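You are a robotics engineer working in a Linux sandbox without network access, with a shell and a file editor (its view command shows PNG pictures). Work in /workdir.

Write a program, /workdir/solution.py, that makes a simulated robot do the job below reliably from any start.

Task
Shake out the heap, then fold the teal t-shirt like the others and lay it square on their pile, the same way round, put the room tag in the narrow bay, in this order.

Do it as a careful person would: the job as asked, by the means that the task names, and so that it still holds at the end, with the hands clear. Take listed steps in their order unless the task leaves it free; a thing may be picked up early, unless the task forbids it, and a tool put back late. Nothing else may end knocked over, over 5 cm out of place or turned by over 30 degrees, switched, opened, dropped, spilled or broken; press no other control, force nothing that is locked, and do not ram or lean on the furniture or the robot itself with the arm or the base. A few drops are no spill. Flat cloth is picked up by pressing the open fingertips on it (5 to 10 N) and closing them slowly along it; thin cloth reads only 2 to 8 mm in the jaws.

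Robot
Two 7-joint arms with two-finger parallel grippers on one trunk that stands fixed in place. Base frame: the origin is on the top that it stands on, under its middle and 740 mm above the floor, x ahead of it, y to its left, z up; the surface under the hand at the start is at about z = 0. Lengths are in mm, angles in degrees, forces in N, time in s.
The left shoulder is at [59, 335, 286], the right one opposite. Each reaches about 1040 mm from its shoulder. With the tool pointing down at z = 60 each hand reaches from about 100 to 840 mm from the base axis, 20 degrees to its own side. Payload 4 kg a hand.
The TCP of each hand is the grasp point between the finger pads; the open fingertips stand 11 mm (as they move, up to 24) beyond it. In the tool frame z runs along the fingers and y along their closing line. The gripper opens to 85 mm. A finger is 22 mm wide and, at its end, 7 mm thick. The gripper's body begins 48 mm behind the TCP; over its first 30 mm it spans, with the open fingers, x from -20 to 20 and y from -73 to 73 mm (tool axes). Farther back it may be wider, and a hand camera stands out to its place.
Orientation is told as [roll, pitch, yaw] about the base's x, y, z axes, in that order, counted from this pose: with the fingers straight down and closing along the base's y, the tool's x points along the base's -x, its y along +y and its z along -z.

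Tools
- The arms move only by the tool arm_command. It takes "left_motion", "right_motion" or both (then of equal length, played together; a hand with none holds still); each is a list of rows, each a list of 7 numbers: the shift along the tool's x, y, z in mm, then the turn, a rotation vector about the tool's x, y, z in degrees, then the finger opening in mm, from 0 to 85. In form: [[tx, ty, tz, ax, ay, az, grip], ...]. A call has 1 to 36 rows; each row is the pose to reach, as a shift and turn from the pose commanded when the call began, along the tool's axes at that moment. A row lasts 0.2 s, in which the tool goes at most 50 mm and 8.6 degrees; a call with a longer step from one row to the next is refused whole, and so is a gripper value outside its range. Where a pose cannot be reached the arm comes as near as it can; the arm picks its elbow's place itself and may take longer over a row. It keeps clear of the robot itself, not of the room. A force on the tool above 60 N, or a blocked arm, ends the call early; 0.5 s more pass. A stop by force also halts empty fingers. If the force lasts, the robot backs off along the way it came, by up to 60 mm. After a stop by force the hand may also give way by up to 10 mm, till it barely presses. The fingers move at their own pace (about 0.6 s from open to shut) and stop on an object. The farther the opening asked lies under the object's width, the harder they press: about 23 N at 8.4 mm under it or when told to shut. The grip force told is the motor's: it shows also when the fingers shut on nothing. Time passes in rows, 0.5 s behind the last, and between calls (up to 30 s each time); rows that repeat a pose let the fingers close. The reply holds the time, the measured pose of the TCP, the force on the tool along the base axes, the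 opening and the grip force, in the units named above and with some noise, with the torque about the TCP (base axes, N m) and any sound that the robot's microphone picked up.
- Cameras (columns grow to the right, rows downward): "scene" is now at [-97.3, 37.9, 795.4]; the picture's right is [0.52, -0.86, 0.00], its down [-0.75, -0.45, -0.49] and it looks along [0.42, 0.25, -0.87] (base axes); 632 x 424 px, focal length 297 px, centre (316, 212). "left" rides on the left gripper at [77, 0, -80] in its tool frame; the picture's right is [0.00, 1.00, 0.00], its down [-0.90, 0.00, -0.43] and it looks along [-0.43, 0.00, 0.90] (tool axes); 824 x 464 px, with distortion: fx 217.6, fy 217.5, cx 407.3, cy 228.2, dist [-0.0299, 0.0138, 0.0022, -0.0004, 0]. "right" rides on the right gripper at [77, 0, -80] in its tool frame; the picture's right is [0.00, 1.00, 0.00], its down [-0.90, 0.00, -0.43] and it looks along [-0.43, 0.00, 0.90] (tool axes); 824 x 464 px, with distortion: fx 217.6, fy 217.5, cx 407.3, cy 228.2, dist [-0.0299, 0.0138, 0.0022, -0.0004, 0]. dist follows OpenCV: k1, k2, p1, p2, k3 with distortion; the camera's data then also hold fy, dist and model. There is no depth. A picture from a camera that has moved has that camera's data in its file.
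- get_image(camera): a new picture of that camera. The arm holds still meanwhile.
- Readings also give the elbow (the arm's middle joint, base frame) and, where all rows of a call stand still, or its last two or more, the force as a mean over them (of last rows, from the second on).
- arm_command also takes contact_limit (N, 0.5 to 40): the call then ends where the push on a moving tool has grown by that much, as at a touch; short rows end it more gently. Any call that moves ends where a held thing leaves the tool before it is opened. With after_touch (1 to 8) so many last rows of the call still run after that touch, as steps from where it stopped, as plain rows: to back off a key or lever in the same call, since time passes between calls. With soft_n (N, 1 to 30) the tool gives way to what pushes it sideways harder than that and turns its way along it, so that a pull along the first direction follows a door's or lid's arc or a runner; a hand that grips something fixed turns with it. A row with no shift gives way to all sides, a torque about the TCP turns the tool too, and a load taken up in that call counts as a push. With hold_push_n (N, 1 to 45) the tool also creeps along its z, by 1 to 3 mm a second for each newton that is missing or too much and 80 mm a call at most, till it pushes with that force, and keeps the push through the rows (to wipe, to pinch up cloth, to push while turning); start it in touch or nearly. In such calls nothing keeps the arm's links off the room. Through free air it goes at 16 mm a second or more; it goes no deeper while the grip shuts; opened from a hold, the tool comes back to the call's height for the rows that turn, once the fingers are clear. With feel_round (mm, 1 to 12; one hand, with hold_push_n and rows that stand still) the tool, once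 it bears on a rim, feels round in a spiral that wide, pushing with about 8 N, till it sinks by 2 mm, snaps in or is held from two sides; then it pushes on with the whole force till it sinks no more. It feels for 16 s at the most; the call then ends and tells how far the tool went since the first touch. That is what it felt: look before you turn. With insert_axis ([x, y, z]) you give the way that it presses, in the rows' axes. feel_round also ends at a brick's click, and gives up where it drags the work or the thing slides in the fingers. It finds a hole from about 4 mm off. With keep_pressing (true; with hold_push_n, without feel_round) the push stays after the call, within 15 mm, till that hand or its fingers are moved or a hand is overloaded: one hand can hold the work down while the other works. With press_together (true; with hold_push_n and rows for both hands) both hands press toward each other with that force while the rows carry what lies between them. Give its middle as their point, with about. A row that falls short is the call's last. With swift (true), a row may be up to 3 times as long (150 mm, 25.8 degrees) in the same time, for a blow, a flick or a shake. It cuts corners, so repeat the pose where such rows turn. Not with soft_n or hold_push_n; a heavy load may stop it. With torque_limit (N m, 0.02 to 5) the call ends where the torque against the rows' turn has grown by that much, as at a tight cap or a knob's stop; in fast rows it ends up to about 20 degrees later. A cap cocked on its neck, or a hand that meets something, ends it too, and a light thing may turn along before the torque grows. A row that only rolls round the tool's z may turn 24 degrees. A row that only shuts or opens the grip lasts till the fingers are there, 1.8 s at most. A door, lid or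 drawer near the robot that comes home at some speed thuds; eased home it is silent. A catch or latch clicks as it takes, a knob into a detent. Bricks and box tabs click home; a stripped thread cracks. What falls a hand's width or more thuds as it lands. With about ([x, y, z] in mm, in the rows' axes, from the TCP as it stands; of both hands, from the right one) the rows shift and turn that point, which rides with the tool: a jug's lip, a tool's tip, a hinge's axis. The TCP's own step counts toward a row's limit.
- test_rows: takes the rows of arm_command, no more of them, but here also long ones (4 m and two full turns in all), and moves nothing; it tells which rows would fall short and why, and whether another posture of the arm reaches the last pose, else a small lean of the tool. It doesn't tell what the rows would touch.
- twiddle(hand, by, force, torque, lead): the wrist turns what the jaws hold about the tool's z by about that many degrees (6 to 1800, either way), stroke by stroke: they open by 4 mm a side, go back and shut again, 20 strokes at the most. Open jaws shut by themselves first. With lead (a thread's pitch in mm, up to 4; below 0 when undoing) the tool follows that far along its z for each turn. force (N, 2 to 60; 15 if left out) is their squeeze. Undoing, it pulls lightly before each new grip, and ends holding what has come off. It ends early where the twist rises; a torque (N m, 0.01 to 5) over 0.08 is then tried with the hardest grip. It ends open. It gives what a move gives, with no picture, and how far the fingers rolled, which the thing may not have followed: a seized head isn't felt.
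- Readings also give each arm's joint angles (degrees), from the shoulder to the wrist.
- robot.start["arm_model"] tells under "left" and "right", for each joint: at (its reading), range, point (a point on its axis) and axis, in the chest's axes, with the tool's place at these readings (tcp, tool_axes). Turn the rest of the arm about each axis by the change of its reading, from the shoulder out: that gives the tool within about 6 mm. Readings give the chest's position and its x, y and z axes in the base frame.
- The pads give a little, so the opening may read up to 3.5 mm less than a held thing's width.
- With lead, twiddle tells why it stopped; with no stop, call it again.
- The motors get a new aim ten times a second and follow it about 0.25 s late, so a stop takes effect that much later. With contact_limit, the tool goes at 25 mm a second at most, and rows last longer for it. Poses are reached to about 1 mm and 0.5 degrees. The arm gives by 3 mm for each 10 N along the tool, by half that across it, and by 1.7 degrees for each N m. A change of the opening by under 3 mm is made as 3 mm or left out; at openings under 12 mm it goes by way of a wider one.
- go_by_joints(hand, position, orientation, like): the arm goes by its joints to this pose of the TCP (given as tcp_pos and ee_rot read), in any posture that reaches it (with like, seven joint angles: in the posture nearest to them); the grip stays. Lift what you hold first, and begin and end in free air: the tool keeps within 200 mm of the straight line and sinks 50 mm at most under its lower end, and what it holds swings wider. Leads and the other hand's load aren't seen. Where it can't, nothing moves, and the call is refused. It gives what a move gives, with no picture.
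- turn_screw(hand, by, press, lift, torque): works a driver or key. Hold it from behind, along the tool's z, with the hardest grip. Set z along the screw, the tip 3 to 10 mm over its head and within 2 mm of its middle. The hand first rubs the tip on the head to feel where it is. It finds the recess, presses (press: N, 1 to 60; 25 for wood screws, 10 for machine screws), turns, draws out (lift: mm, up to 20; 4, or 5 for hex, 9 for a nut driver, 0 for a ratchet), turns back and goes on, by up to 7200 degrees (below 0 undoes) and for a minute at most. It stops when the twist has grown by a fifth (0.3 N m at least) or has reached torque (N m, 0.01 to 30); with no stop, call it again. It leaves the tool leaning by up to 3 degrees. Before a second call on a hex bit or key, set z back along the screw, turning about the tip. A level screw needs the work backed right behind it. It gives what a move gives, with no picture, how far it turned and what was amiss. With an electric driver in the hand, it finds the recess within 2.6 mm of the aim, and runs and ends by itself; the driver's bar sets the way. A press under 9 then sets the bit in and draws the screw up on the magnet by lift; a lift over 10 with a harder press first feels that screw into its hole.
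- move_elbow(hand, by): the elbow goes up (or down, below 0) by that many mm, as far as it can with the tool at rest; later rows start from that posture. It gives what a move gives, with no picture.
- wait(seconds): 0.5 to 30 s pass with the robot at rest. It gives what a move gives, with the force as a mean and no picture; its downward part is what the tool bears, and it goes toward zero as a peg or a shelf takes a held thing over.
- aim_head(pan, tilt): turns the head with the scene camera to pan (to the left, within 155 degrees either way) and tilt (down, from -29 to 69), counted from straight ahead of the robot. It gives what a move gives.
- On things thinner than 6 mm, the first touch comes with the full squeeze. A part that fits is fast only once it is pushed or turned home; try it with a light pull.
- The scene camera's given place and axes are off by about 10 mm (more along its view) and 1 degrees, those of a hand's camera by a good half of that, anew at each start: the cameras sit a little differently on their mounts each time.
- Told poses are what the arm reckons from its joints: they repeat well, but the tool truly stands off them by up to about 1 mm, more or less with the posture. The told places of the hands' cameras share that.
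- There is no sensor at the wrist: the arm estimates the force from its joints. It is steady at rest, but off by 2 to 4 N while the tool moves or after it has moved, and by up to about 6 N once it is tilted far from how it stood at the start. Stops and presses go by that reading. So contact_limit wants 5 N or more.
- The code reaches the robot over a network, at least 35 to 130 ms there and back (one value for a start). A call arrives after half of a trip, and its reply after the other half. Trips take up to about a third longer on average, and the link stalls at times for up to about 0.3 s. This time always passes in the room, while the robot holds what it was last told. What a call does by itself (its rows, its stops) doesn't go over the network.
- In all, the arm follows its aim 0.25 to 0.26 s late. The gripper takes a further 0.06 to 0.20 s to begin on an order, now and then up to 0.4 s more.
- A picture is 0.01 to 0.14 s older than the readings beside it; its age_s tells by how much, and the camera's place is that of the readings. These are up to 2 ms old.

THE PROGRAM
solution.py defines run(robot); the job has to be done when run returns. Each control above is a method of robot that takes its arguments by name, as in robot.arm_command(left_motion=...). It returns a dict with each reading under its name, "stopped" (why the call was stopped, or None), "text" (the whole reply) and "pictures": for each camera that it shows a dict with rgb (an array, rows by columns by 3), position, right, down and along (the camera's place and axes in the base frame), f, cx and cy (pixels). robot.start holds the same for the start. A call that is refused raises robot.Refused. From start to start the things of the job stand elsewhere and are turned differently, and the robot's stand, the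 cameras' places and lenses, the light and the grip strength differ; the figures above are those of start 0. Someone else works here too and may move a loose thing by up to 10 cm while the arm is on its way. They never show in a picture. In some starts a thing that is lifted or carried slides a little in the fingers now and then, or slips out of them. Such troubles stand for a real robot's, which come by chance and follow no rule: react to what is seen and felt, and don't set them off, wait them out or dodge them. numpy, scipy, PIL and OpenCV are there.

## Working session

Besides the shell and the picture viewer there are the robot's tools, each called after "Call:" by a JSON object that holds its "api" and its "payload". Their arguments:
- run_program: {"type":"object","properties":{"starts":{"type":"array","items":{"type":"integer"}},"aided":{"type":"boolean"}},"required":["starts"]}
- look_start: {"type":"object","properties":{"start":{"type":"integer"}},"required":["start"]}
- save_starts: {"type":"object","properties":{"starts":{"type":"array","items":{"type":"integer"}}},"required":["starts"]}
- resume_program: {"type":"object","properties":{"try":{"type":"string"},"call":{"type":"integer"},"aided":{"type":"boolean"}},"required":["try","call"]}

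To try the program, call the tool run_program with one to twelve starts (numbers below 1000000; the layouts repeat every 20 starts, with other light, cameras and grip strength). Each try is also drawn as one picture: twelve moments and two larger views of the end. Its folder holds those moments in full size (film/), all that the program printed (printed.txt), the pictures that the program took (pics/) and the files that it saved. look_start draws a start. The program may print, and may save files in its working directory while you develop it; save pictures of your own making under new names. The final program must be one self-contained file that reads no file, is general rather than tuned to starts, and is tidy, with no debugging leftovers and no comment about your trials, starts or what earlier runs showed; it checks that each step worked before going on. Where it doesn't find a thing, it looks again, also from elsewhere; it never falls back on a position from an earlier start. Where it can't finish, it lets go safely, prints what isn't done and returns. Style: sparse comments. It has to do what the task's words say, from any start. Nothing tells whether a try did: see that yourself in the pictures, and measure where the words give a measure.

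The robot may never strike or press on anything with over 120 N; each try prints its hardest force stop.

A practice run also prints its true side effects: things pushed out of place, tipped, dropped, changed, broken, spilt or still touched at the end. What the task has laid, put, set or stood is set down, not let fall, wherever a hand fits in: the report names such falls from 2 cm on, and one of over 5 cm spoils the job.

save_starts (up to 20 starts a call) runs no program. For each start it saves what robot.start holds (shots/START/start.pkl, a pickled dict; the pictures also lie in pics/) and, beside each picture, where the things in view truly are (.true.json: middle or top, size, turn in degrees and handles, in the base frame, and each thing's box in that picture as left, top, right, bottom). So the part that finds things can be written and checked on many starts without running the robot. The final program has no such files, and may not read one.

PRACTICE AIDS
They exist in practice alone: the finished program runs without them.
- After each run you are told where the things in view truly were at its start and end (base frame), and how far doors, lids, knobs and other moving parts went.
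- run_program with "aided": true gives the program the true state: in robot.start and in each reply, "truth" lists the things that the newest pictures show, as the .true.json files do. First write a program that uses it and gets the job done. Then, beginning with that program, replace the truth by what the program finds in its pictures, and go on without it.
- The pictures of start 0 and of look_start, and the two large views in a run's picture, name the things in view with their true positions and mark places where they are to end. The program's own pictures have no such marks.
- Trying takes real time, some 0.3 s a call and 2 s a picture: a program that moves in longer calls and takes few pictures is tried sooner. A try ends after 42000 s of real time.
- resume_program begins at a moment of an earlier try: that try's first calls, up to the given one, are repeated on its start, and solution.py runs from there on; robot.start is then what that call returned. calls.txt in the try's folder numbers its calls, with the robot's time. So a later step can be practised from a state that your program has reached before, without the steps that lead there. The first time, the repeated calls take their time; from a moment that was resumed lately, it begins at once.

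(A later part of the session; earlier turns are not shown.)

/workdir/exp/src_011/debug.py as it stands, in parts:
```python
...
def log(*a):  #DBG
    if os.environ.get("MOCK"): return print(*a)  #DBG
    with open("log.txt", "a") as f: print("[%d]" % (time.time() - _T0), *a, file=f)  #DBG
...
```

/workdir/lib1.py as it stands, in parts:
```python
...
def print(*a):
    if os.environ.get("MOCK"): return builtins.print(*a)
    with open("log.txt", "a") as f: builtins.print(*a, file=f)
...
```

Call:
{"api": "run_program", "payload": {"starts": [0,5,14,3,6,12,1,7,18], "aided": true}}

```text
start 0: the program ran to its end; ended at 270 s after 134 calls; force stops 0; side effects: none; picture: runs/011_start0/film.png
truly, at the start (base frame, mm): teal t-shirt middle [423.0, 682.0, 32.0], its own corners (two of the hem, then the upper outer ends) [[364.0, 628.0, 1.0], [415.0, 680.0, 1.0], [523.0, 636.0, 1.0], [331.0, 707.0, 1.0]], the middle of its top edge [502.0, 717.0, 5.0], 20% lying open; room tag middle [129.0, -157.0, 9.0], turned 73.0 degrees; narrow bay top [671.0, 315.0, 6.0], turned 40.0 degrees; folded yellow t-shirt middle [574.0, 433.0, 37.0], turned 41.0 degrees; folded red t-shirt middle [570.0, 440.0, 16.0], turned 40.0 degrees; washing tray middle [589.0, 411.0, 9.0], turned 40.0 degrees; red tape gun middle [267.0, 827.0, 29.0], turned 45.0 degrees
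truly, at the end (base frame, mm): teal t-shirt middle [581.0, 429.0, 60.0], its own corners (two of the hem, then the upper outer ends) [[460.0, 465.0, 55.0], [549.0, 541.0, 60.0], [604.0, 476.0, 57.0], [572.0, 371.0, 52.0]], the middle of its top edge [520.0, 503.0, 54.0], 30% lying open; room tag middle [641.0, 292.0, 15.0], turned 41.0 degrees; narrow bay top [675.0, 320.0, 6.0], turned 42.0 degrees; folded yellow t-shirt middle [575.0, 436.0, 37.0], turned 42.0 degrees; folded red t-shirt middle [571.0, 442.0, 16.0], turned 41.0 degrees; washing tray middle [591.0, 415.0, 9.0], turned 42.0 degrees

start 5: the program ran to its end; ended at 161 s after 86 calls; force stops 0; side effects: none; picture: runs/011_start5/film.png
truly, at the start (base frame, mm): teal t-shirt middle [465.0, 664.0, 32.0], its own corners (two of the hem, then the upper outer ends) [[415.0, 603.0, 1.0], [458.0, 661.0, 1.0], [572.0, 634.0, 1.0], [371.0, 675.0, 1.0]], the middle of its top edge [538.0, 711.0, 5.0], 21% lying open; room tag middle [131.0, -194.0, 9.0], turned 46.0 degrees; narrow bay top [703.0, 272.0, 6.0], turned 42.0 degrees; folded yellow t-shirt middle [603.0, 387.0, 37.0], turned 42.0 degrees; folded red t-shirt middle [599.0, 393.0, 16.0], turned 41.0 degrees; washing tray middle [619.0, 366.0, 9.0], turned 42.0 degrees
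truly, at the end (base frame, mm): teal t-shirt middle [309.0, 106.0, 21.0], its own corners (two of the hem, then the upper outer ends) [[223.0, -33.0, 12.0], [162.0, 72.0, 8.0], [313.0, 191.0, 21.0], [336.0, 85.0, 75.0]], the middle of its top edge [378.0, 165.0, 1.0], 31% lying open; room tag middle [671.0, 243.0, 15.0], turned 42.0 degrees; narrow bay top [704.0, 272.0, 6.0], turned 42.0 degrees; folded yellow t-shirt middle [604.0, 388.0, 37.0], turned 42.0 degrees; folded red t-shirt middle [600.0, 394.0, 16.0], turned 41.0 degrees; washing tray middle [620.0, 367.0, 9.0], turned 42.0 degrees
Not done: the load slipped out of the fingers

start 14: the program ran to its end; ended at 179 s after 96 calls; force stops 0; side effects: none; picture: runs/011_start14/film.png
truly, at the start (base frame, mm): teal t-shirt middle [472.0, 527.0, 32.0], its own corners (two of the hem, then the upper outer ends) [[428.0, 461.0, 1.0], [466.0, 524.0, 1.0], [581.0, 507.0, 1.0], [378.0, 529.0, 1.0]], the middle of its top edge [541.0, 580.0, 5.0], 20% lying open; room tag middle [160.0, -325.0, 9.0], turned 39.0 degrees; narrow bay top [690.0, 161.0, 6.0], turned 51.0 degrees; red tape gun middle [303.0, 650.0, 29.0], turned 45.0 degrees; folded yellow t-shirt middle [572.0, 258.0, 37.0], turned 52.0 degrees; folded red t-shirt middle [560.0, 260.0, 16.0], turned 51.0 degrees; washing tray middle [591.0, 240.0, 9.0], turned 51.0 degrees
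truly, at the end (base frame, mm): teal t-shirt middle [321.0, 70.0, 10.0], its own corners (two of the hem, then the upper outer ends) [[269.0, -151.0, 10.0], [78.0, 68.0, 7.0], [281.0, 248.0, 8.0], [559.0, -32.0, 5.0]], the middle of its top edge [349.0, 85.0, 3.0], 67% lying open; room tag middle [661.0, 126.0, 15.0], turned 51.0 degrees; narrow bay top [690.0, 161.0, 6.0], turned 51.0 degrees; folded yellow t-shirt middle [572.0, 258.0, 37.0], turned 52.0 degrees; folded red t-shirt middle [560.0, 260.0, 16.0], turned 51.0 degrees; washing tray middle [591.0, 240.0, 9.0], turned 51.0 degrees
Not done: a hand does not get down to the cloth
Not done: the load slipped out of the fingers

start 3: the program ran to its end; ended at 263 s after 137 calls; force stops 0; side effects: none; picture: runs/011_start3/film.png
truly, at the start (base frame, mm): teal t-shirt middle [510.0, 636.0, 32.0], its own corners (two of the hem, then the upper outer ends) [[448.0, 587.0, 1.0], [503.0, 635.0, 1.0], [607.0, 582.0, 1.0], [422.0, 668.0, 1.0]], the middle of its top edge [592.0, 665.0, 5.0], 21% lying open; room tag middle [167.0, -228.0, 9.0], turned 25.0 degrees; narrow bay top [720.0, 234.0, 6.0], turned 41.0 degrees; folded yellow t-shirt middle [621.0, 351.0, 37.0], turned 42.0 degrees; folded red t-shirt middle [617.0, 357.0, 16.0], turned 41.0 degrees; washing tray middle [636.0, 329.0, 9.0], turned 41.0 degrees; red tape gun middle [338.0, 756.0, 29.0], turned 45.0 degrees
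truly, at the end (base frame, mm): teal t-shirt middle [621.0, 343.0, 61.0], its own corners (two of the hem, then the upper outer ends) [[550.0, 369.0, 61.0], [619.0, 431.0, 63.0], [624.0, 393.0, 58.0], [558.0, 328.0, 58.0]], the middle of its top edge [548.0, 420.0, 49.0], 30% lying open; room tag middle [686.0, 206.0, 15.0], turned 41.0 degrees; narrow bay top [720.0, 234.0, 6.0], turned 41.0 degrees; folded yellow t-shirt middle [621.0, 351.0, 37.0], turned 42.0 degrees; folded red t-shirt middle [617.0, 357.0, 16.0], turned 41.0 degrees; washing tray middle [636.0, 329.0, 9.0], turned 41.0 degrees
Not done: the load slipped out of the fingers
Not done: the load slipped out of the fingers

start 6: the program ran to its end; ended at 302 s after 134 calls; force stops 0; side effects: none; picture: runs/011_start6/film.png
truly, at the start (base frame, mm): teal t-shirt middle [536.0, 598.0, 32.0], its own corners (two of the hem, then the upper outer ends) [[500.0, 527.0, 1.0], [529.0, 594.0, 1.0], [646.0, 590.0, 1.0], [442.0, 589.0, 1.0]], the middle of its top edge [598.0, 659.0, 5.0], 21% lying open; room tag middle [228.0, -285.0, 9.0], turned 51.0 degrees; narrow bay top [757.0, 221.0, 6.0], turned 40.0 degrees; red tape gun middle [373.0, 720.0, 29.0], turned 45.0 degrees; folded yellow t-shirt middle [659.0, 339.0, 37.0], turned 41.0 degrees; folded red t-shirt middle [656.0, 346.0, 16.0], turned 40.0 degrees
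truly, at the end (base frame, mm): teal t-shirt middle [402.0, 0.0, 6.0], its own corners (two of the hem, then the upper outer ends) [[654.0, 50.0, 4.0], [468.0, 255.0, 4.0], [254.0, 61.0, 1.0], [387.0, -191.0, 14.0]], the middle of its top edge [274.0, -138.0, 6.0], 86% lying open; room tag middle [724.0, 192.0, 15.0], turned 41.0 degrees; narrow bay top [757.0, 221.0, 6.0], turned 40.0 degrees; folded yellow t-shirt middle [659.0, 339.0, 37.0], turned 41.0 degrees; folded red t-shirt middle [656.0, 346.0, 16.0], turned 40.0 degrees; washing tray middle [675.0, 317.0, 9.0], turned 40.0 degrees
Not done: the shirt does not come to lie open

start 12: the program ran to its end; ended at 242 s after 124 calls; force stops 0; side effects: none; picture: runs/011_start12/film.png
truly, at the start (base frame, mm): teal t-shirt middle [532.0, 620.0, 32.0], its own corners (two of the hem, then the upper outer ends) [[475.0, 565.0, 1.0], [525.0, 618.0, 1.0], [634.0, 577.0, 1.0], [440.0, 643.0, 1.0]], the middle of its top edge [610.0, 657.0, 5.0], 21% lying open; room tag middle [220.0, -271.0, 9.0], turned 58.0 degrees; narrow bay top [753.0, 194.0, 6.0], turned 35.0 degrees; red tape gun middle [373.0, 720.0, 29.0], turned 45.0 degrees; folded yellow t-shirt middle [667.0, 320.0, 37.0], turned 36.0 degrees; folded red t-shirt middle [666.0, 329.0, 16.0], turned 34.0 degrees; washing tray middle [680.0, 297.0, 9.0], turned 35.0 degrees
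truly, at the end (base frame, mm): teal t-shirt middle [671.0, 306.0, 59.0], its own corners (two of the hem, then the upper outer ends) [[585.0, 356.0, 57.0], [640.0, 426.0, 56.0], [666.0, 336.0, 53.0], [615.0, 283.0, 57.0]], the middle of its top edge [623.0, 385.0, 54.0], 30% lying open; room tag middle [716.0, 169.0, 15.0], turned 36.0 degrees; narrow bay top [753.0, 194.0, 6.0], turned 35.0 degrees; folded yellow t-shirt middle [667.0, 320.0, 37.0], turned 36.0 degrees; folded red t-shirt middle [666.0, 329.0, 16.0], turned 34.0 degrees; washing tray middle [680.0, 297.0, 9.0], turned 35.0 degrees

start 1: the program ran to its end; ended at 276 s after 142 calls; force stops 0; side effects: none; picture: runs/011_start1/film.png
truly, at the start (base frame, mm): teal t-shirt middle [498.0, 695.0, 32.0], its own corners (two of the hem, then the upper outer ends) [[448.0, 634.0, 1.0], [491.0, 693.0, 1.0], [604.0, 665.0, 1.0], [404.0, 706.0, 1.0]], the middle of its top edge [571.0, 742.0, 5.0], 21% lying open; room tag middle [144.0, -195.0, 9.0], turned 26.0 degrees; narrow bay top [697.0, 267.0, 6.0], turned 44.0 degrees; red tape gun middle [303.0, 791.0, 29.0], turned 45.0 degrees; folded yellow t-shirt middle [592.0, 378.0, 37.0], turned 45.0 degrees; folded red t-shirt middle [587.0, 383.0, 16.0], turned 43.0 degrees; washing tray middle [609.0, 358.0, 9.0], turned 44.0 degrees
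truly, at the end (base frame, mm): teal t-shirt middle [600.0, 371.0, 59.0], its own corners (two of the hem, then the upper outer ends) [[524.0, 409.0, 59.0], [574.0, 450.0, 55.0], [555.0, 421.0, 58.0], [559.0, 382.0, 56.0]], the middle of its top edge [518.0, 444.0, 50.0], 31% lying open; room tag middle [664.0, 234.0, 15.0], turned 44.0 degrees; narrow bay top [697.0, 267.0, 6.0], turned 44.0 degrees; folded yellow t-shirt middle [592.0, 378.0, 37.0], turned 45.0 degrees; folded red t-shirt middle [587.0, 383.0, 16.0], turned 43.0 degrees; washing tray middle [609.0, 358.0, 9.0], turned 44.0 degrees

start 7: the program ran to its end; ended at 342 s after 204 calls; force stops 0; side effects: none; picture: runs/011_start7/film.png
truly, at the start (base frame, mm): teal t-shirt middle [532.0, 611.0, 32.0], its own corners (two of the hem, then the upper outer ends) [[479.0, 552.0, 1.0], [525.0, 608.0, 1.0], [637.0, 575.0, 1.0], [439.0, 627.0, 1.0]], the middle of its top edge [608.0, 653.0, 5.0], 21% lying open; room tag middle [221.0, -273.0, 9.0], turned 40.0 degrees; narrow bay top [749.0, 190.0, 6.0], turned 37.0 degrees; red tape gun middle [373.0, 720.0, 29.0], turned 45.0 degrees; folded yellow t-shirt middle [660.0, 315.0, 37.0], turned 37.0 degrees; folded red t-shirt middle [659.0, 324.0, 16.0], turned 36.0 degrees; washing tray middle [674.0, 292.0, 9.0], turned 37.0 degrees
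truly, at the end (base frame, mm): teal t-shirt middle [675.0, 294.0, 60.0], its own corners (two of the hem, then the upper outer ends) [[575.0, 388.0, 60.0], [663.0, 440.0, 63.0], [802.0, 302.0, 41.0], [658.0, 214.0, 60.0]], the middle of its top edge [611.0, 357.0, 57.0], 31% lying open; room tag middle [713.0, 162.0, 15.0], turned 36.0 degrees; narrow bay top [749.0, 190.0, 6.0], turned 37.0 degrees; folded yellow t-shirt middle [660.0, 315.0, 37.0], turned 37.0 degrees; folded red t-shirt middle [659.0, 324.0, 16.0], turned 36.0 degrees; washing tray middle [674.0, 292.0, 9.0], turned 37.0 degrees
Not done: the tag does not lie in the narrow bay
Not done: the tag does not lie in the narrow bay
Not done: the tag does not lie in the narrow bay

start 18: the program ran to its end; ended at 226 s after 117 calls; force stops 0; side effects: none; picture: runs/011_start18/film.png
truly, at the start (base frame, mm): teal t-shirt middle [520.0, 657.0, 32.0], its own corners (two of the hem, then the upper outer ends) [[467.0, 598.0, 1.0], [513.0, 654.0, 1.0], [625.0, 621.0, 1.0], [427.0, 673.0, 1.0]], the middle of its top edge [596.0, 699.0, 5.0], 20% lying open; room tag middle [168.0, -237.0, 9.0], turned 64.0 degrees; narrow bay top [757.0, 273.0, 6.0], turned 52.0 degrees; folded yellow t-shirt middle [637.0, 369.0, 37.0], turned 53.0 degrees; folded red t-shirt middle [625.0, 370.0, 16.0], turned 51.0 degrees; washing tray middle [657.0, 351.0, 9.0], turned 52.0 degrees; red tape gun middle [338.0, 756.0, 29.0], turned 45.0 degrees
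truly, at the end (base frame, mm): teal t-shirt middle [647.0, 351.0, 59.0], its own corners (two of the hem, then the upper outer ends) [[539.0, 402.0, 59.0], [562.0, 475.0, 56.0], [735.0, 386.0, 52.0], [623.0, 297.0, 57.0]], the middle of its top edge [573.0, 400.0, 54.0], 32% lying open; room tag middle [730.0, 239.0, 15.0], turned 52.0 degrees; narrow bay top [757.0, 273.0, 6.0], turned 52.0 degrees; folded yellow t-shirt middle [637.0, 369.0, 37.0], turned 53.0 degrees; folded red t-shirt middle [625.0, 370.0, 16.0], turned 51.0 degrees; washing tray middle [657.0, 351.0, 9.0], turned 52.0 degrees
```

```bash
cd /workdir; for n in 0 5 14 3 6 12 1 7 18; do echo "=== $n $(tail -1 runs/011_start$n/log.txt | cut -c1-7)"; grep -E 'FIT|SEAM|OPEN|STRIP|PACKAGE|FINAL|SETBACK|TEXT|TAG IN|AGAIN' runs/011_start$n/log.txt | cut -c1-150 | sed -e 's/^\[[0-9]*\] //'; done
```

```text
=== 0 [3828] 
FIT [578. 346.] 44 870
FIT [211.   5.] 226 1116
SEAM [1.71 1.64]
FIT [484. 355.] 56 834
FIT [198.  28.] 222 984
SEAM [1.82 1.64]
FIT [467. 332.] 42 984
SEAM [0.11]
OPEN sides [ 152. -153.] angle 42.2 40 y -417.0 17.0 hem -413.0 x -180.0 192.0 area 130067
STRIP [313. 182.] 41.3 435 194
PACKAGE [197.  90.] 44.2 207 202 x -102.0 102.0 full 0.94
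PILE AGAIN (array([-2., -3.]), np.float64(-0.1))
PACKAGE [572. 436.] 310.8 221 211 x -109.0 107.0 full 0.96
FINAL beyond (left right collar fold) [15. 10. -2. -8.] box [3. 2.] -2.1
TEXT stopped in row 1 (left hand): the force on the tool changed by as much as was asked; the commanded pose now lies on the row's line, as far along 
TAG IN BAY (array([46.,  1.]), -1)
=== 5 [2353] 
FIT [235. 173.] 186 750
SEAM [1.29 1.21]
FIT [519. 280.] 40 1038
SEAM [0.14]
OPEN sides [ 157. -157.] angle 43.1 35 y -428.0 22.0 hem -409.0 x -207.0 184.0 area 131765
STRIP [355. 149.] 42.5 444 179
SETBACK the load slipped out of the fingers
TEXT stopped in row 1 (left hand): the force on the tool changed by as much as was asked; the commanded pose now lies on the row's line, as far along 
TAG IN BAY (array([46., -1.]), 0)
=== 14 [1580] 
FIT [489. 232.] 42 834
FIT [488. 220.] 40 816
FIT [487. 219.] 40 816
FIT [491. 207.] 38 804
FIT [487. 217.] 40 816
TEXT None | t: 119.0 | left hand out of reach, approached as far as the arm can: row 3 (row 3: joint 4 at its end (1 is at the shoulder); short by 9.0
SETBACK a hand does not get down to the cloth
TEXT stopped in row 6 (left hand): the held thing left the tool; the commanded pose is now the measured one | t: 147.0 | left joints allow a turn abou
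SETBACK the load slipped out of the fingers
TEXT stopped in row 1 (left hand): the force on the tool changed by as much as was asked; the commanded pose now lies on the row's line, as far along 
TAG IN BAY (array([47.,  0.]), 0)
=== 3 [3437] 
FIT [580. 292.] 40 864
FIT [240. -95.] 226 1398
SEAM [1.71 1.74]
FIT [517. 221.] 44 1194
SEAM [0.35 0.51]
OPEN sides [ 156. -157.] angle 45.2 44 y -421.0 14.0 hem -413.0 x -181.0 198.0 area 133499
STRIP [361.  79.] 44.0 433 188
PACKAGE [264. -14.] 44.6 225 195 x -99.0 98.0 full 0.90
PILE AGAIN (array([-4.,  1.]), np.float64(1.1))
PACKAGE [618. 350.] 312.8 227 200 x -104.0 105.0 full 0.96
FINAL beyond (left right collar fold) [12.  8.  2. -2.] box [2. 2.] 0.3
TEXT stopped in row 4 (left hand): the held thing left the tool; the commanded pose is now the measured one | t: 210.5 | left joints allow a turn abou
SETBACK the load slipped out of the fingers
TEXT stopped in row 4 (left hand): the held thing left the tool; the commanded pose is now the measured one | t: 229.2 | left joints allow a turn abou
SETBACK the load slipped out of the fingers
TEXT stopped in row 1 (left hand): the force on the tool changed by as much as was asked; the commanded pose now lies on the row's line, as far along 
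TAG IN BAY (array([46.,  1.]), 0)
=== 6 [4401] 
FIT [228. 162.] 188 768
FIT [ 261. -106.] 232 402
FIT [289. 213.] 170 588
FIT [266. 160.] 182 720
SEAM [1.43 1.6 ]
FIT [580. 174.] 36 948
FIT [ 258. -123.] 224 786
SETBACK the shirt does not come to lie open
TEXT stopped in row 1 (left hand): the force on the tool changed by as much as was asked; the commanded pose now lies on the row's line, as far along 
TAG IN BAY (array([46., -1.]), 0)
=== 12 [3631] 
FIT [588. 276.] 38 906
FIT [ 264. -136.] 224 1398
SEAM [1.67 1.77]
FIT [554. 175.] 42 1218
SEAM [0.41 0.43]
OPEN sides [ 157. -156.] angle 43.5 41 y -422.0 14.0 hem -411.0 x -209.0 196.0 area 136159
STRIP [395.  36.] 43.3 437 189
PACKAGE [291. -65.] 44.1 207 196 x -100.0 105.0 full 0.96
PILE AGAIN (array([-5., -2.]), np.float64(0.4))
PACKAGE [672. 320.] 304.4 219 203 x -108.0 107.0 full 0.93
FINAL beyond (left right collar fold) [ 5. 19. -7. -4.] box [-5. -0.] -1.9
PILE AGAIN (array([-5., -2.]), np.float64(0.2))
PACKAGE [670. 314.] 306.0 225 212 x -113.0 113.0 full 0.92
FINAL beyond (left right collar fold) [17. 19. -5.  1.] box [-0. -3.] -0.3
TAG IN BAY (array([46., -0.]), 0)
=== 1 [3687] 
FIT [575. 305.] 42 840
FIT [213. -51.] 226 1368
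SEAM [1.65 1.61]
FIT [498. 266.] 42 1254
SEAM [0.32]
OPEN sides [ 156. -157.] angle 43.5 41 y -413.0 16.0 hem -409.0 x -194.0 229.0 area 137746
STRIP [338. 125.] 40.9 432 188
PACKAGE [237.  36.] 42.6 226 190 x -98.0 97.0 full 0.91
PILE AGAIN (array([-2.,  0.]), np.float64(11.0))
PACKAGE [599. 376.] 313.1 232 207 x -109.0 109.0 full 0.93
FINAL beyond (left right collar fold) [ 6. 20. -6.  5.] box [-4. -5.] -2.3
PILE AGAIN (array([-2., -1.]), np.float64(6.9))
PACKAGE [595. 375.] 315.1 228 215 x -112.0 112.0 full 0.94
FINAL beyond (left right collar fold) [14. 17. -5.  2.] box [-1. -3.] -0.3
TAG IN BAY (array([47., -1.]), 1)
=== 7 [3208] 
FIT [215. 144.] 188 816
SEAM [1.48 1.44]
FIT [547. 190.] 44 1218
SEAM [0.22 0.17]
OPEN sides [ 159. -159.] angle 43.7 41 y -419.0 16.0 hem -413.0 x -211.0 170.0 area 132160
STRIP [396.  46.] 45.3 448 185
PACKAGE [297. -47.] 49.5 231 205 x -109.0 106.0 full 0.90
PILE AGAIN (array([-2., -0.]), np.float64(-0.0))
PACKAGE [664. 313.] 304.6 235 208 x -109.0 106.0 full 0.92
FINAL beyond (left right collar fold) [10. 17.  6. 10.] box [-4. -2.] -3.3
TEXT stopped in row 1 (left hand): the force on the tool changed by as much as was asked; the commanded pose now lies on the row's line, as far along 
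TAG IN BAY None
SETBACK the tag does not lie in the narrow bay
TAG IN BAY None
SETBACK the tag does not lie in the narrow bay
TAG IN BAY None
SETBACK the tag does not lie in the narrow bay
=== 18 [3433] 
FIT [234. 159.] 186 786
SEAM [0.8  1.01]
FIT [526. 231.] 42 1212
SEAM [0.5  0.51]
OPEN sides [ 157. -158.] angle 42.4 43 y -424.0 14.0 hem -417.0 x -205.0 188.0 area 134374
STRIP [371.  94.] 43.5 443 178
PACKAGE [270.  -4.] 42.9 212 196 x -99.0 101.0 full 0.94
PILE AGAIN (array([-2., -2.]), np.float64(9.1))
PACKAGE [641. 375.] 324.3 227 203 x -105.0 111.0 full 0.92
FINAL beyond (left right collar fold) [ 3. 22.  2. -2.] box [-6.  2.] 0.7
PILE AGAIN (array([-3.,  2.]), np.float64(5.3))
PACKAGE [635. 367.] 325.9 238 201 x -105.0 116.0 full 0.92
FINAL beyond (left right collar fold) [15. 16.  9.  5.] box [5. 3.] 2.3
TAG IN BAY (array([44., -2.]), 0)
```

```bash
cd /workdir && cat > fin.py <<'E'
import sys,glob,cv2,numpy as np,os,msheet,re
# crops round the outline drawn in the snaps
def crop(f,half=190,s=1.3):
    im=cv2.imread(f);m=(im[...,2]>200)&(im[...,1]<60)&(im[...,0]<60)
    t=(im[...,0].astype(int)-im[...,2]>40)&(im[...,1].astype(int)-im[...,2]>40)
    r,c=np.nonzero(t);x,y=-150+1.5*np.median(r),-600+1.5*np.median(c);u,v=(x+y)/2**.5,(y-x)/2**.5
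    o=msheet.rot(im,u-half,u+half,v-half,v+half,s)[:int(2*half/s),:int(2*half/s)].copy();cv2.putText(o,f.split('/')[-2][9:]+' '+os.path.basename(f)[:-4],(4,14),0,0.45,(255,255,255),1);return o
def sheet(fs,cols,**k):
    ims=[crop(f,**k) for f in fs]
    while len(ims)%cols: ims.append(ims[0]*0)
    cv2.imwrite('view/a.png',np.vstack([np.hstack(ims[i:i+cols]) for i in range(0,len(ims),cols)]))
if __name__=='__main__':
    sheet([f for f in sorted(glob.glob('runs/%s_start*/s*.jpg'%sys.argv[1])) if re.search(sys.argv[2],f)],int(sys.argv[3]),half=float(sys.argv[4]),s=float(sys.argv[5]))
E
python fin.py 011 'half|final' 6 170 1.1
```

```text
(no output)
```

View /workdir/view/a.png

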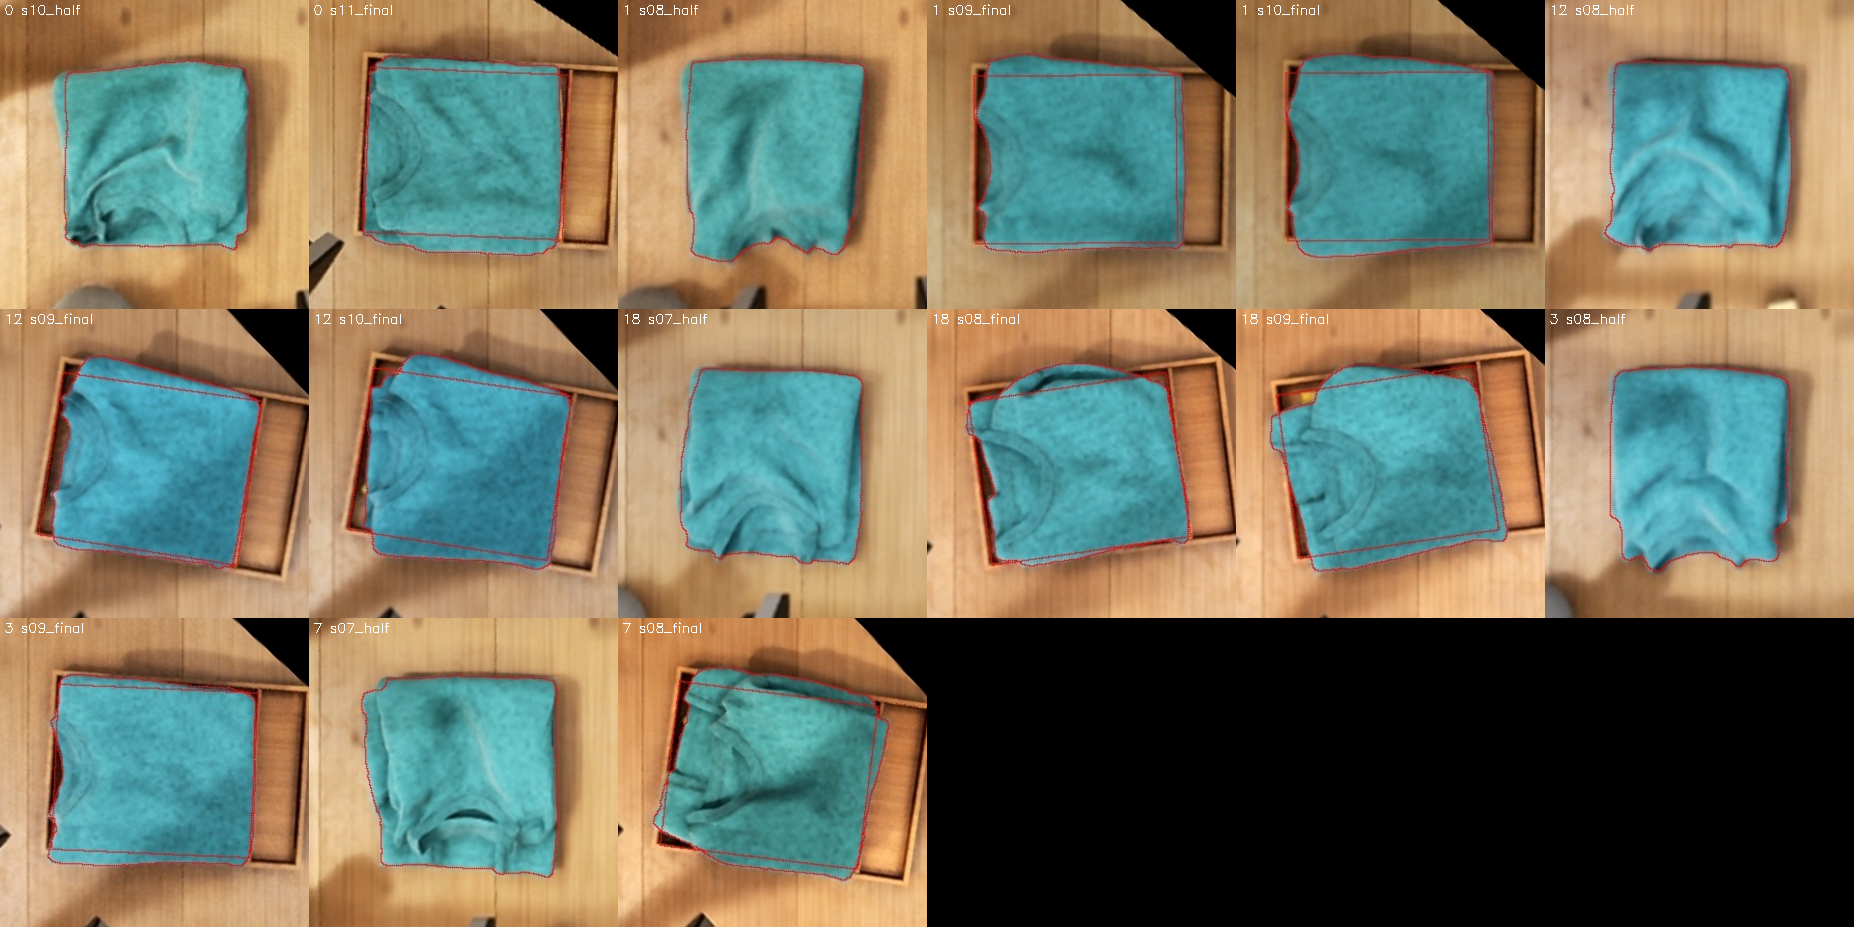

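```bash
cd /workdir && python - <<'E'
import fin,glob
fs=[]
for n,k in((0,'open|side'),(5,'open|side'),(14,'open'),(6,'open')):
    import re
    fs+=[f for f in sorted(glob.glob(f'runs/011_start{n}/s*.jpg')) if re.search(k,f[-12:])]
fin.sheet(fs,7,half=300,s=2.2)
E
for n in 5 14; do echo == $n; grep -E 'MOVE|TEXT|STRIP|SETBACK|FIT' runs/011_start$n/log.txt | awk '/STRIP|FIT \[489/{f=1} f' | head -13 | sed -e "s/{'swift': True}/sw/" -e 's/^\[[0-9]*\] //' | cut -c1-230; done
```

```text
== 5
STRIP [355. 149.] 42.5 444 179
MOVE 6 sw t=111.4 miss 3 l [448, 334, 88, -228, 0, 0] w 42.0 F [-1.1, 1.6, -1.3] q[-30,34,-42,112,31,46,19] r [553, 229, 93, -228, 0, 9] w 41.5 F [0.5, 1.4, -0.2] q[55,72,56,25,-59,88,-82] 
MOVE 3  t=116.0 miss 1 l [449, 335, 5, -228, 0, 0] w 42.0 F [-0.6, 0.6, 1.7] q[-10,38,-12,117,17,27,33] r [552, 230, 9, -228, -2, 8] w 41.5 F [1.2, 0.0, 3.0] q[50,75,25,26,-32,77,-86] 
MOVE 8 {'hold_push_n': 7} t=118.2 miss 5 l [436, 323, 5, -227, 1, -1] w 4.1 F [2.7, 2.6, 6.1] q[-8,37,-12,120,17,24,31] r [536, 217, 4, -227, -1, 8] w 1.7 F [1.7, -0.5, 3.4] q[53,71,24,38,-32,70,-82] 
MOVE 16  t=122.7 miss 4 l [153, 66, 16, -227, 0, 0] w 3.6 F [-1.6, 1.4, 1.4] q[59,30,-15,137,28,16,-52] r [251, -45, 18, -227, -2, 8] w 0.0 F [0.1, -1.2, 1.2] q[58,31,10,132,-43,17,-55] 
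SETBACK the load slipped out of the fingers
MOVE 4  t=124.1 miss 1 r [251, -46, 180, -227, 0, 0] w 50.4 F [-0.9, -1.3, 0.0] q[86,13,36,115,-9,55,-92] 
MOVE 14 sw t=128.6 miss 2 r [331, -560, 292, -90, -6, 5] w 50.4 F [0.4, -1.4, -0.7] q[-82,23,-60,89,18,87,111] 
MOVE 12  t=131.5 miss 1 l [410, 187, 11, -228, 0, 0] w 3.6 F [-1.6, 1.7, 1.0] q[9,37,-17,119,22,27,5] 
MOVE 3  t=133.1 miss 1 l [411, 188, 12, -227, 0, 0] w 49.9 F [0.1, 1.2, -0.8] q[10,37,-17,119,22,27,4] r [331, -559, 291, -90, -6, 5] w 60.5 F [0.6, -1.4, -0.8] q[-82,23,-60,89,18,87,110] 
MOVE 4  t=134.4 miss 1 l [411, 187, 180, -227, 0, 0] w 49.9 F [-0.2, 0.6, -2.3] q[1,18,-27,107,10,56,15] r [331, -559, 291, -90, -6, 5] w 60.5 F [0.6, -1.4, -0.8] q[-82,23,-60,89,18,87,110] 
MOVE 2 sw t=136.1 miss 1 r [330, -561, 290, -90, -6, 5] w 60.5 F [1.2, -1.2, -0.2] q[-82,23,-60,89,17,87,111] 
MOVE 4 sw t=137.7 miss 1 l [621, 342, 269, -179, 0, 0] w 49.9 F [-1.8, 2.8, 0.0] q[-7,37,-12,57,7,87,-4] 
== 14
FIT [489. 232.] 42 834
MOVE 6 sw t=64.0 miss 1 l [99, 55, 102, -228, -39, 18] w 35.7 F [0.0, -1.6, -0.6] q[32,48,-38,105,-1,69,-19] r [273, -137, 91, -48, 1, 4] w 35.7 F [1.0, 1.1, -0.3] q[30,15,-11,134,1,28,90] 
MOVE 3  t=67.7 miss 1 l [100, 56, 18, -228, -39, 19] w 35.7 F [-1.2, -2.6, -0.4] q[48,52,-13,106,-14,60,1] r [272, -137, 5, -48, 1, 4] w 35.7 F [1.3, -0.2, 0.4] q[34,31,-6,139,6,7,86] 
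MOVE 8 {'hold_push_n': 7} t=69.9 miss 13 l [104, 71, 9, -228, -39, 18] w 0.0 F [-0.6, -3.5, 6.5] q[46,53,-12,108,-14,58,2] r [285, -126, 2, -48, 0, 4] w 3.1 F [-2.5, -1.6, 7.8] q[34,32,-7,136,6,9,86] 
MOVE 6  t=71.8 miss 2 l [90, 60, 73, -228, -39, 18] w 36.0 F [-0.4, -1.3, -0.2] q[47,44,-15,108,-15,65,-2] r [272, -138, 62, -48, 0, 4] w 36.4 F [1.3, 0.7, 0.0] q[29,20,-12,136,5,21,87] 
MOVE 7 sw t=75.2 miss 1 l [279, 76, 344, -135, -8, 9] w 85.3 F [-0.4, -2.6, 0.8] q[86,16,50,83,-9,99,-81] r [403, -112, 344, -135, 0, 0] w 51.3 F [-0.1, -1.3, 0.8] q[71,16,53,82,-13,88,26] 
FIT [488. 220.] 40 816
MOVE 6 sw t=78.6 miss 1 l [89, 56, 103, -228, -31, -15] w 36.4 F [3.0, 0.9, 0.8] q[16,28,-36,135,-31,34,26] r [266, -138, 89, -47, 0, 0] w 36.4 F [1.0, -0.4, -0.8] q[42,16,0,132,0,32,90] 
MOVE 3  t=79.8 miss 2 l [89, 58, 18, -227, -31, -15] w 36.0 F [0.3, -0.5, 0.8] q[18,48,-35,138,-32,14,33] r [269, -139, 4, -48, 0, 0] w 36.4 F [0.2, 0.3, 0.2] q[42,31,0,137,1,11,88] 
MOVE 8 {'hold_push_n': 7} t=82.0 miss 8 l [99, 67, 11, -228, -31, -15] w 0.0 F [0.7, -1.5, 2.4] q[16,48,-34,138,-30,15,34] r [280, -125, 2, -47, 0, 0] w 3.7 F [-2.4, -1.4, 8.8] q[42,32,-1,134,1,14,89] 
MOVE 5  t=83.8 miss 3 l [84, 55, 82, -228, -31, -15] w 36.0 F [1.9, -0.4, -1.0] q[18,33,-36,137,-32,28,27] r [267, -137, 62, -48, 0, 0] w 35.7 F [0.8, 0.1, 0.4] q[40,21,-2,134,2,25,88] 
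MOVE 7 sw t=87.5 miss 2 l [280, 76, 343, -135, -8, 9] w 85.3 F [-0.5, -1.1, 2.1] q[78,14,39,83,-7,98,-84] r [402, -110, 345, -135, 0, 0] w 49.6 F [0.7, 0.1, 0.6] q[73,17,56,82,-14,89,27] 
FIT [487. 219.] 40 816
```

View /workdir/view/a.png

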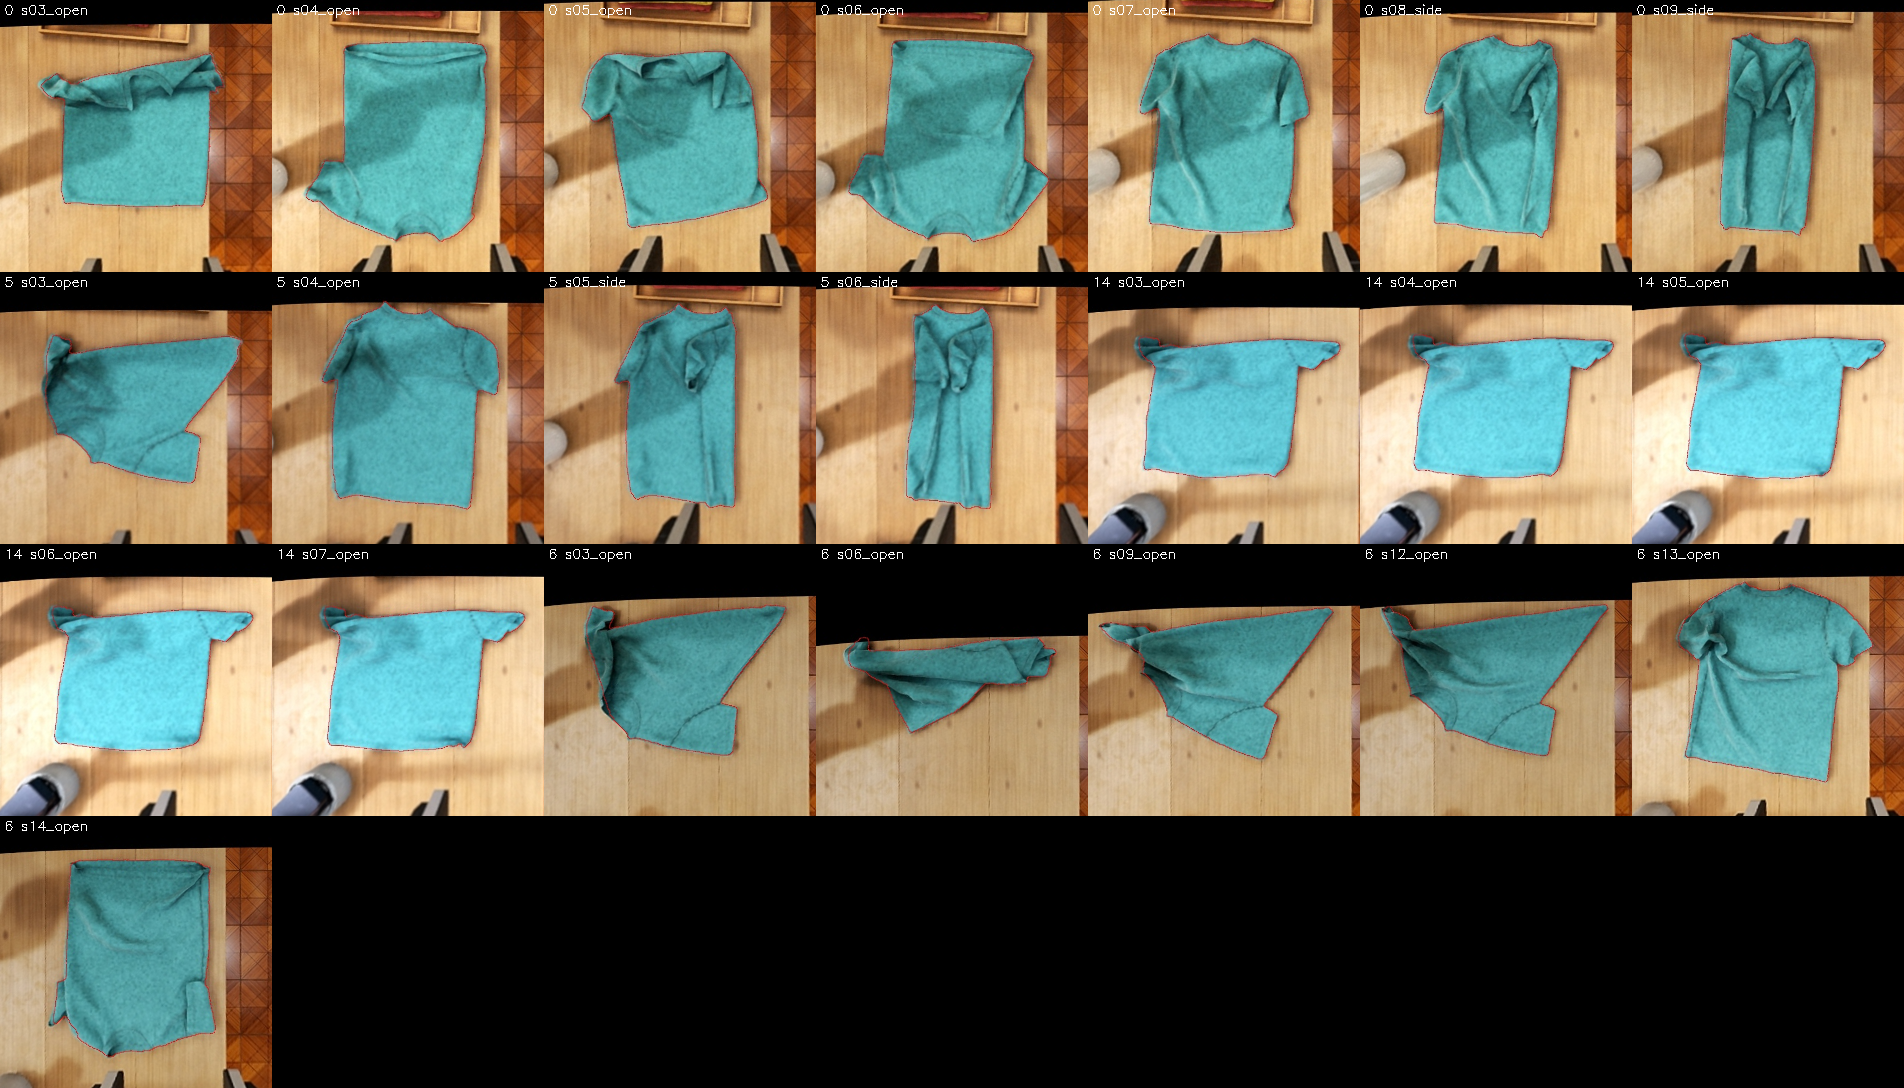

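```bash
cd /workdir && python - <<'E'
import re,glob
for f in sorted(glob.glob('runs/01[01]_start*/log.txt')):
    L=open(f).read().split('\n');out=[];tag='S'
    for l in L:
        if ' FIT ' in l or ' COLLAR ' in l: tag='L'
        if ' SIDE ' in l: tag='s'
        if ' STRIP ' in l: tag='H'
        if ' PACKAGE ' in l: tag='D'
        if 'hold_push' in l:
            m=re.findall(r'([lr]) \[(-?\d+), (-?\d+), (-?\d+), (-?\d+), (-?\d+), (-?\d+)\] w (\S+) F \[\S+ \S+ (\S+)\]',l)
            out.append(tag+':'+'/'.join(x[7]+(('(%d)'%(int(x[5])**2+int(x[6])**2)**.5) if (int(x[5])**2+int(x[6])**2)**.5>12 else '') for x in m))
    print(f[5:-8].replace('start',''),' '.join(out))
E
python - <<'E'
import cv2,glob,numpy as np
fs=sorted(glob.glob('/workdir/runs/011_start7/pics/*_left.png'));print([f[-12:-9] for f in fs[-22:]])
E
grep -E 'TAG|BAY' runs/011_start7/log.txt | cut -c1-100 | head -12
```

```text
010_0 S:5.5 S:5.3 L:2.9(13)/3.6 L:3.1/0.0 L:2.9/2.4 L:3.6/2.9 L:7.2 L:6.7
010_12 S:5.2 S:4.0 L:3.2/2.5 L:2.5/2.8 L:3.5/3.2 L:2.8/3.2 L:3.2/3.2
010_14 S:5.4 S:2.4(14) L:2.4(25)/2.7 L:3.1 L:4.1 L:3.1 L:3.1 L:4.8 L:0.0(32) L:2.4(41) L:3.7
010_3 S:5.3 S:3.9 L:2.8/2.8 L:3.2/3.2 L:3.7/3.2 L:3.7/3.7 L:3.7/3.7
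010_5 S:4.8 S:3.6 L:2.9/2.9 L:2.4/2.9 L:2.4/3.1 L:3.1/2.9 L:4.8 L:4.1
010_6 S:5.2 S:4.0 L:4.4 L:4.0 L:6.4 L:3.2 L:5.6
011_0 S:5.5 S:4.8 L:4.3/4.1 L:3.6/4.8 L:4.1/3.6 L:3.1(14)/2.4 s:4.8/3.1 s:4.1(15)/3.1 H:3.6/4.1 D:8.4(16)/7.9(27)
011_1 S:4.3 S:4.3 L:2.8/2.4 L:3.2/2.4 s:3.6/2.8 s:2.8(13)/2.8 H:4.8/3.6 D:6.9/7.6(14) D:7.1(13)/6.4(21)
011_12 S:4.5 S:4.0 L:2.8/2.8 L:2.8/2.5 s:3.2/2.5 s:3.5/2.8 H:2.8/4.5 D:8.0/8.5 D:7.2(18)/7.2(33)
011_14 S:5.1 S:2.7 L:0.0(42)/3.1 L:0.0(34)/3.7 L:0.0(35)/3.7 L:0.0(36)/3.7
011_18 S:4.4 S:4.0 L:2.8(12)/2.4 s:4.0/2.4 s:3.6/3.2 H:2.8/2.8 D:7.6/8.0 D:4.8(19)/6.8(32)
011_3 S:5.3 S:4.8 L:3.2/3.2 L:3.2/2.8 s:4.4/2.8 s:3.7/2.3 H:4.4/3.2 D:8.5/8.1
011_5 S:4.8 S:3.6 L:5.3(22)/2.4 s:3.6/2.9 s:3.6/2.4 H:4.1/1.7
011_6 S:4.4 S:4.0 L:5.2 L:2.8 L:3.2 L:3.6 L:4.4 L:3.6 L:5.6/3.2 L:4.0/2.8 L:2.8/2.4
011_7 S:4.4 S:3.9 L:4.7(18)/2.3 s:3.1/2.3 s:3.9/3.6 H:3.1/3.6 D:7.5/8.3
['124', '126', '129', '133', '139', '145', '151', '165', '167', '169', '171', '175', '180', '187', '192', '206', '208', '210', '212', '216', '221', '228']
[2443] BAY [750. 189.] 126.65310806103639 0.066
[2443] BAY [580. 458.] 306.9031080610364 0.013
[2444] BAY [787. 140.] 127.40310806103639 0.065
[2447] BAY [749. 189.] 126.90310806103639 0.067
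[2448] BAY [562. 442.] 306.6531080610364 0.05
[2449] BAY [750. 189.] 126.65310806103639 0.067
[2460] BAY [747. 191.] 126.65310806103639 0.071
[2460] BAY [560. 442.] 307.1531080610364 0.051
[2461] BAY [748. 191.] 126.65310806103639 0.071
[2468] BAY [747. 188.] 126.90310806103639 0.07
[2468] BAY [559. 439.] 307.1531080610364 0.055
[2469] BAY [746. 188.] 126.90310806103639 0.07
```

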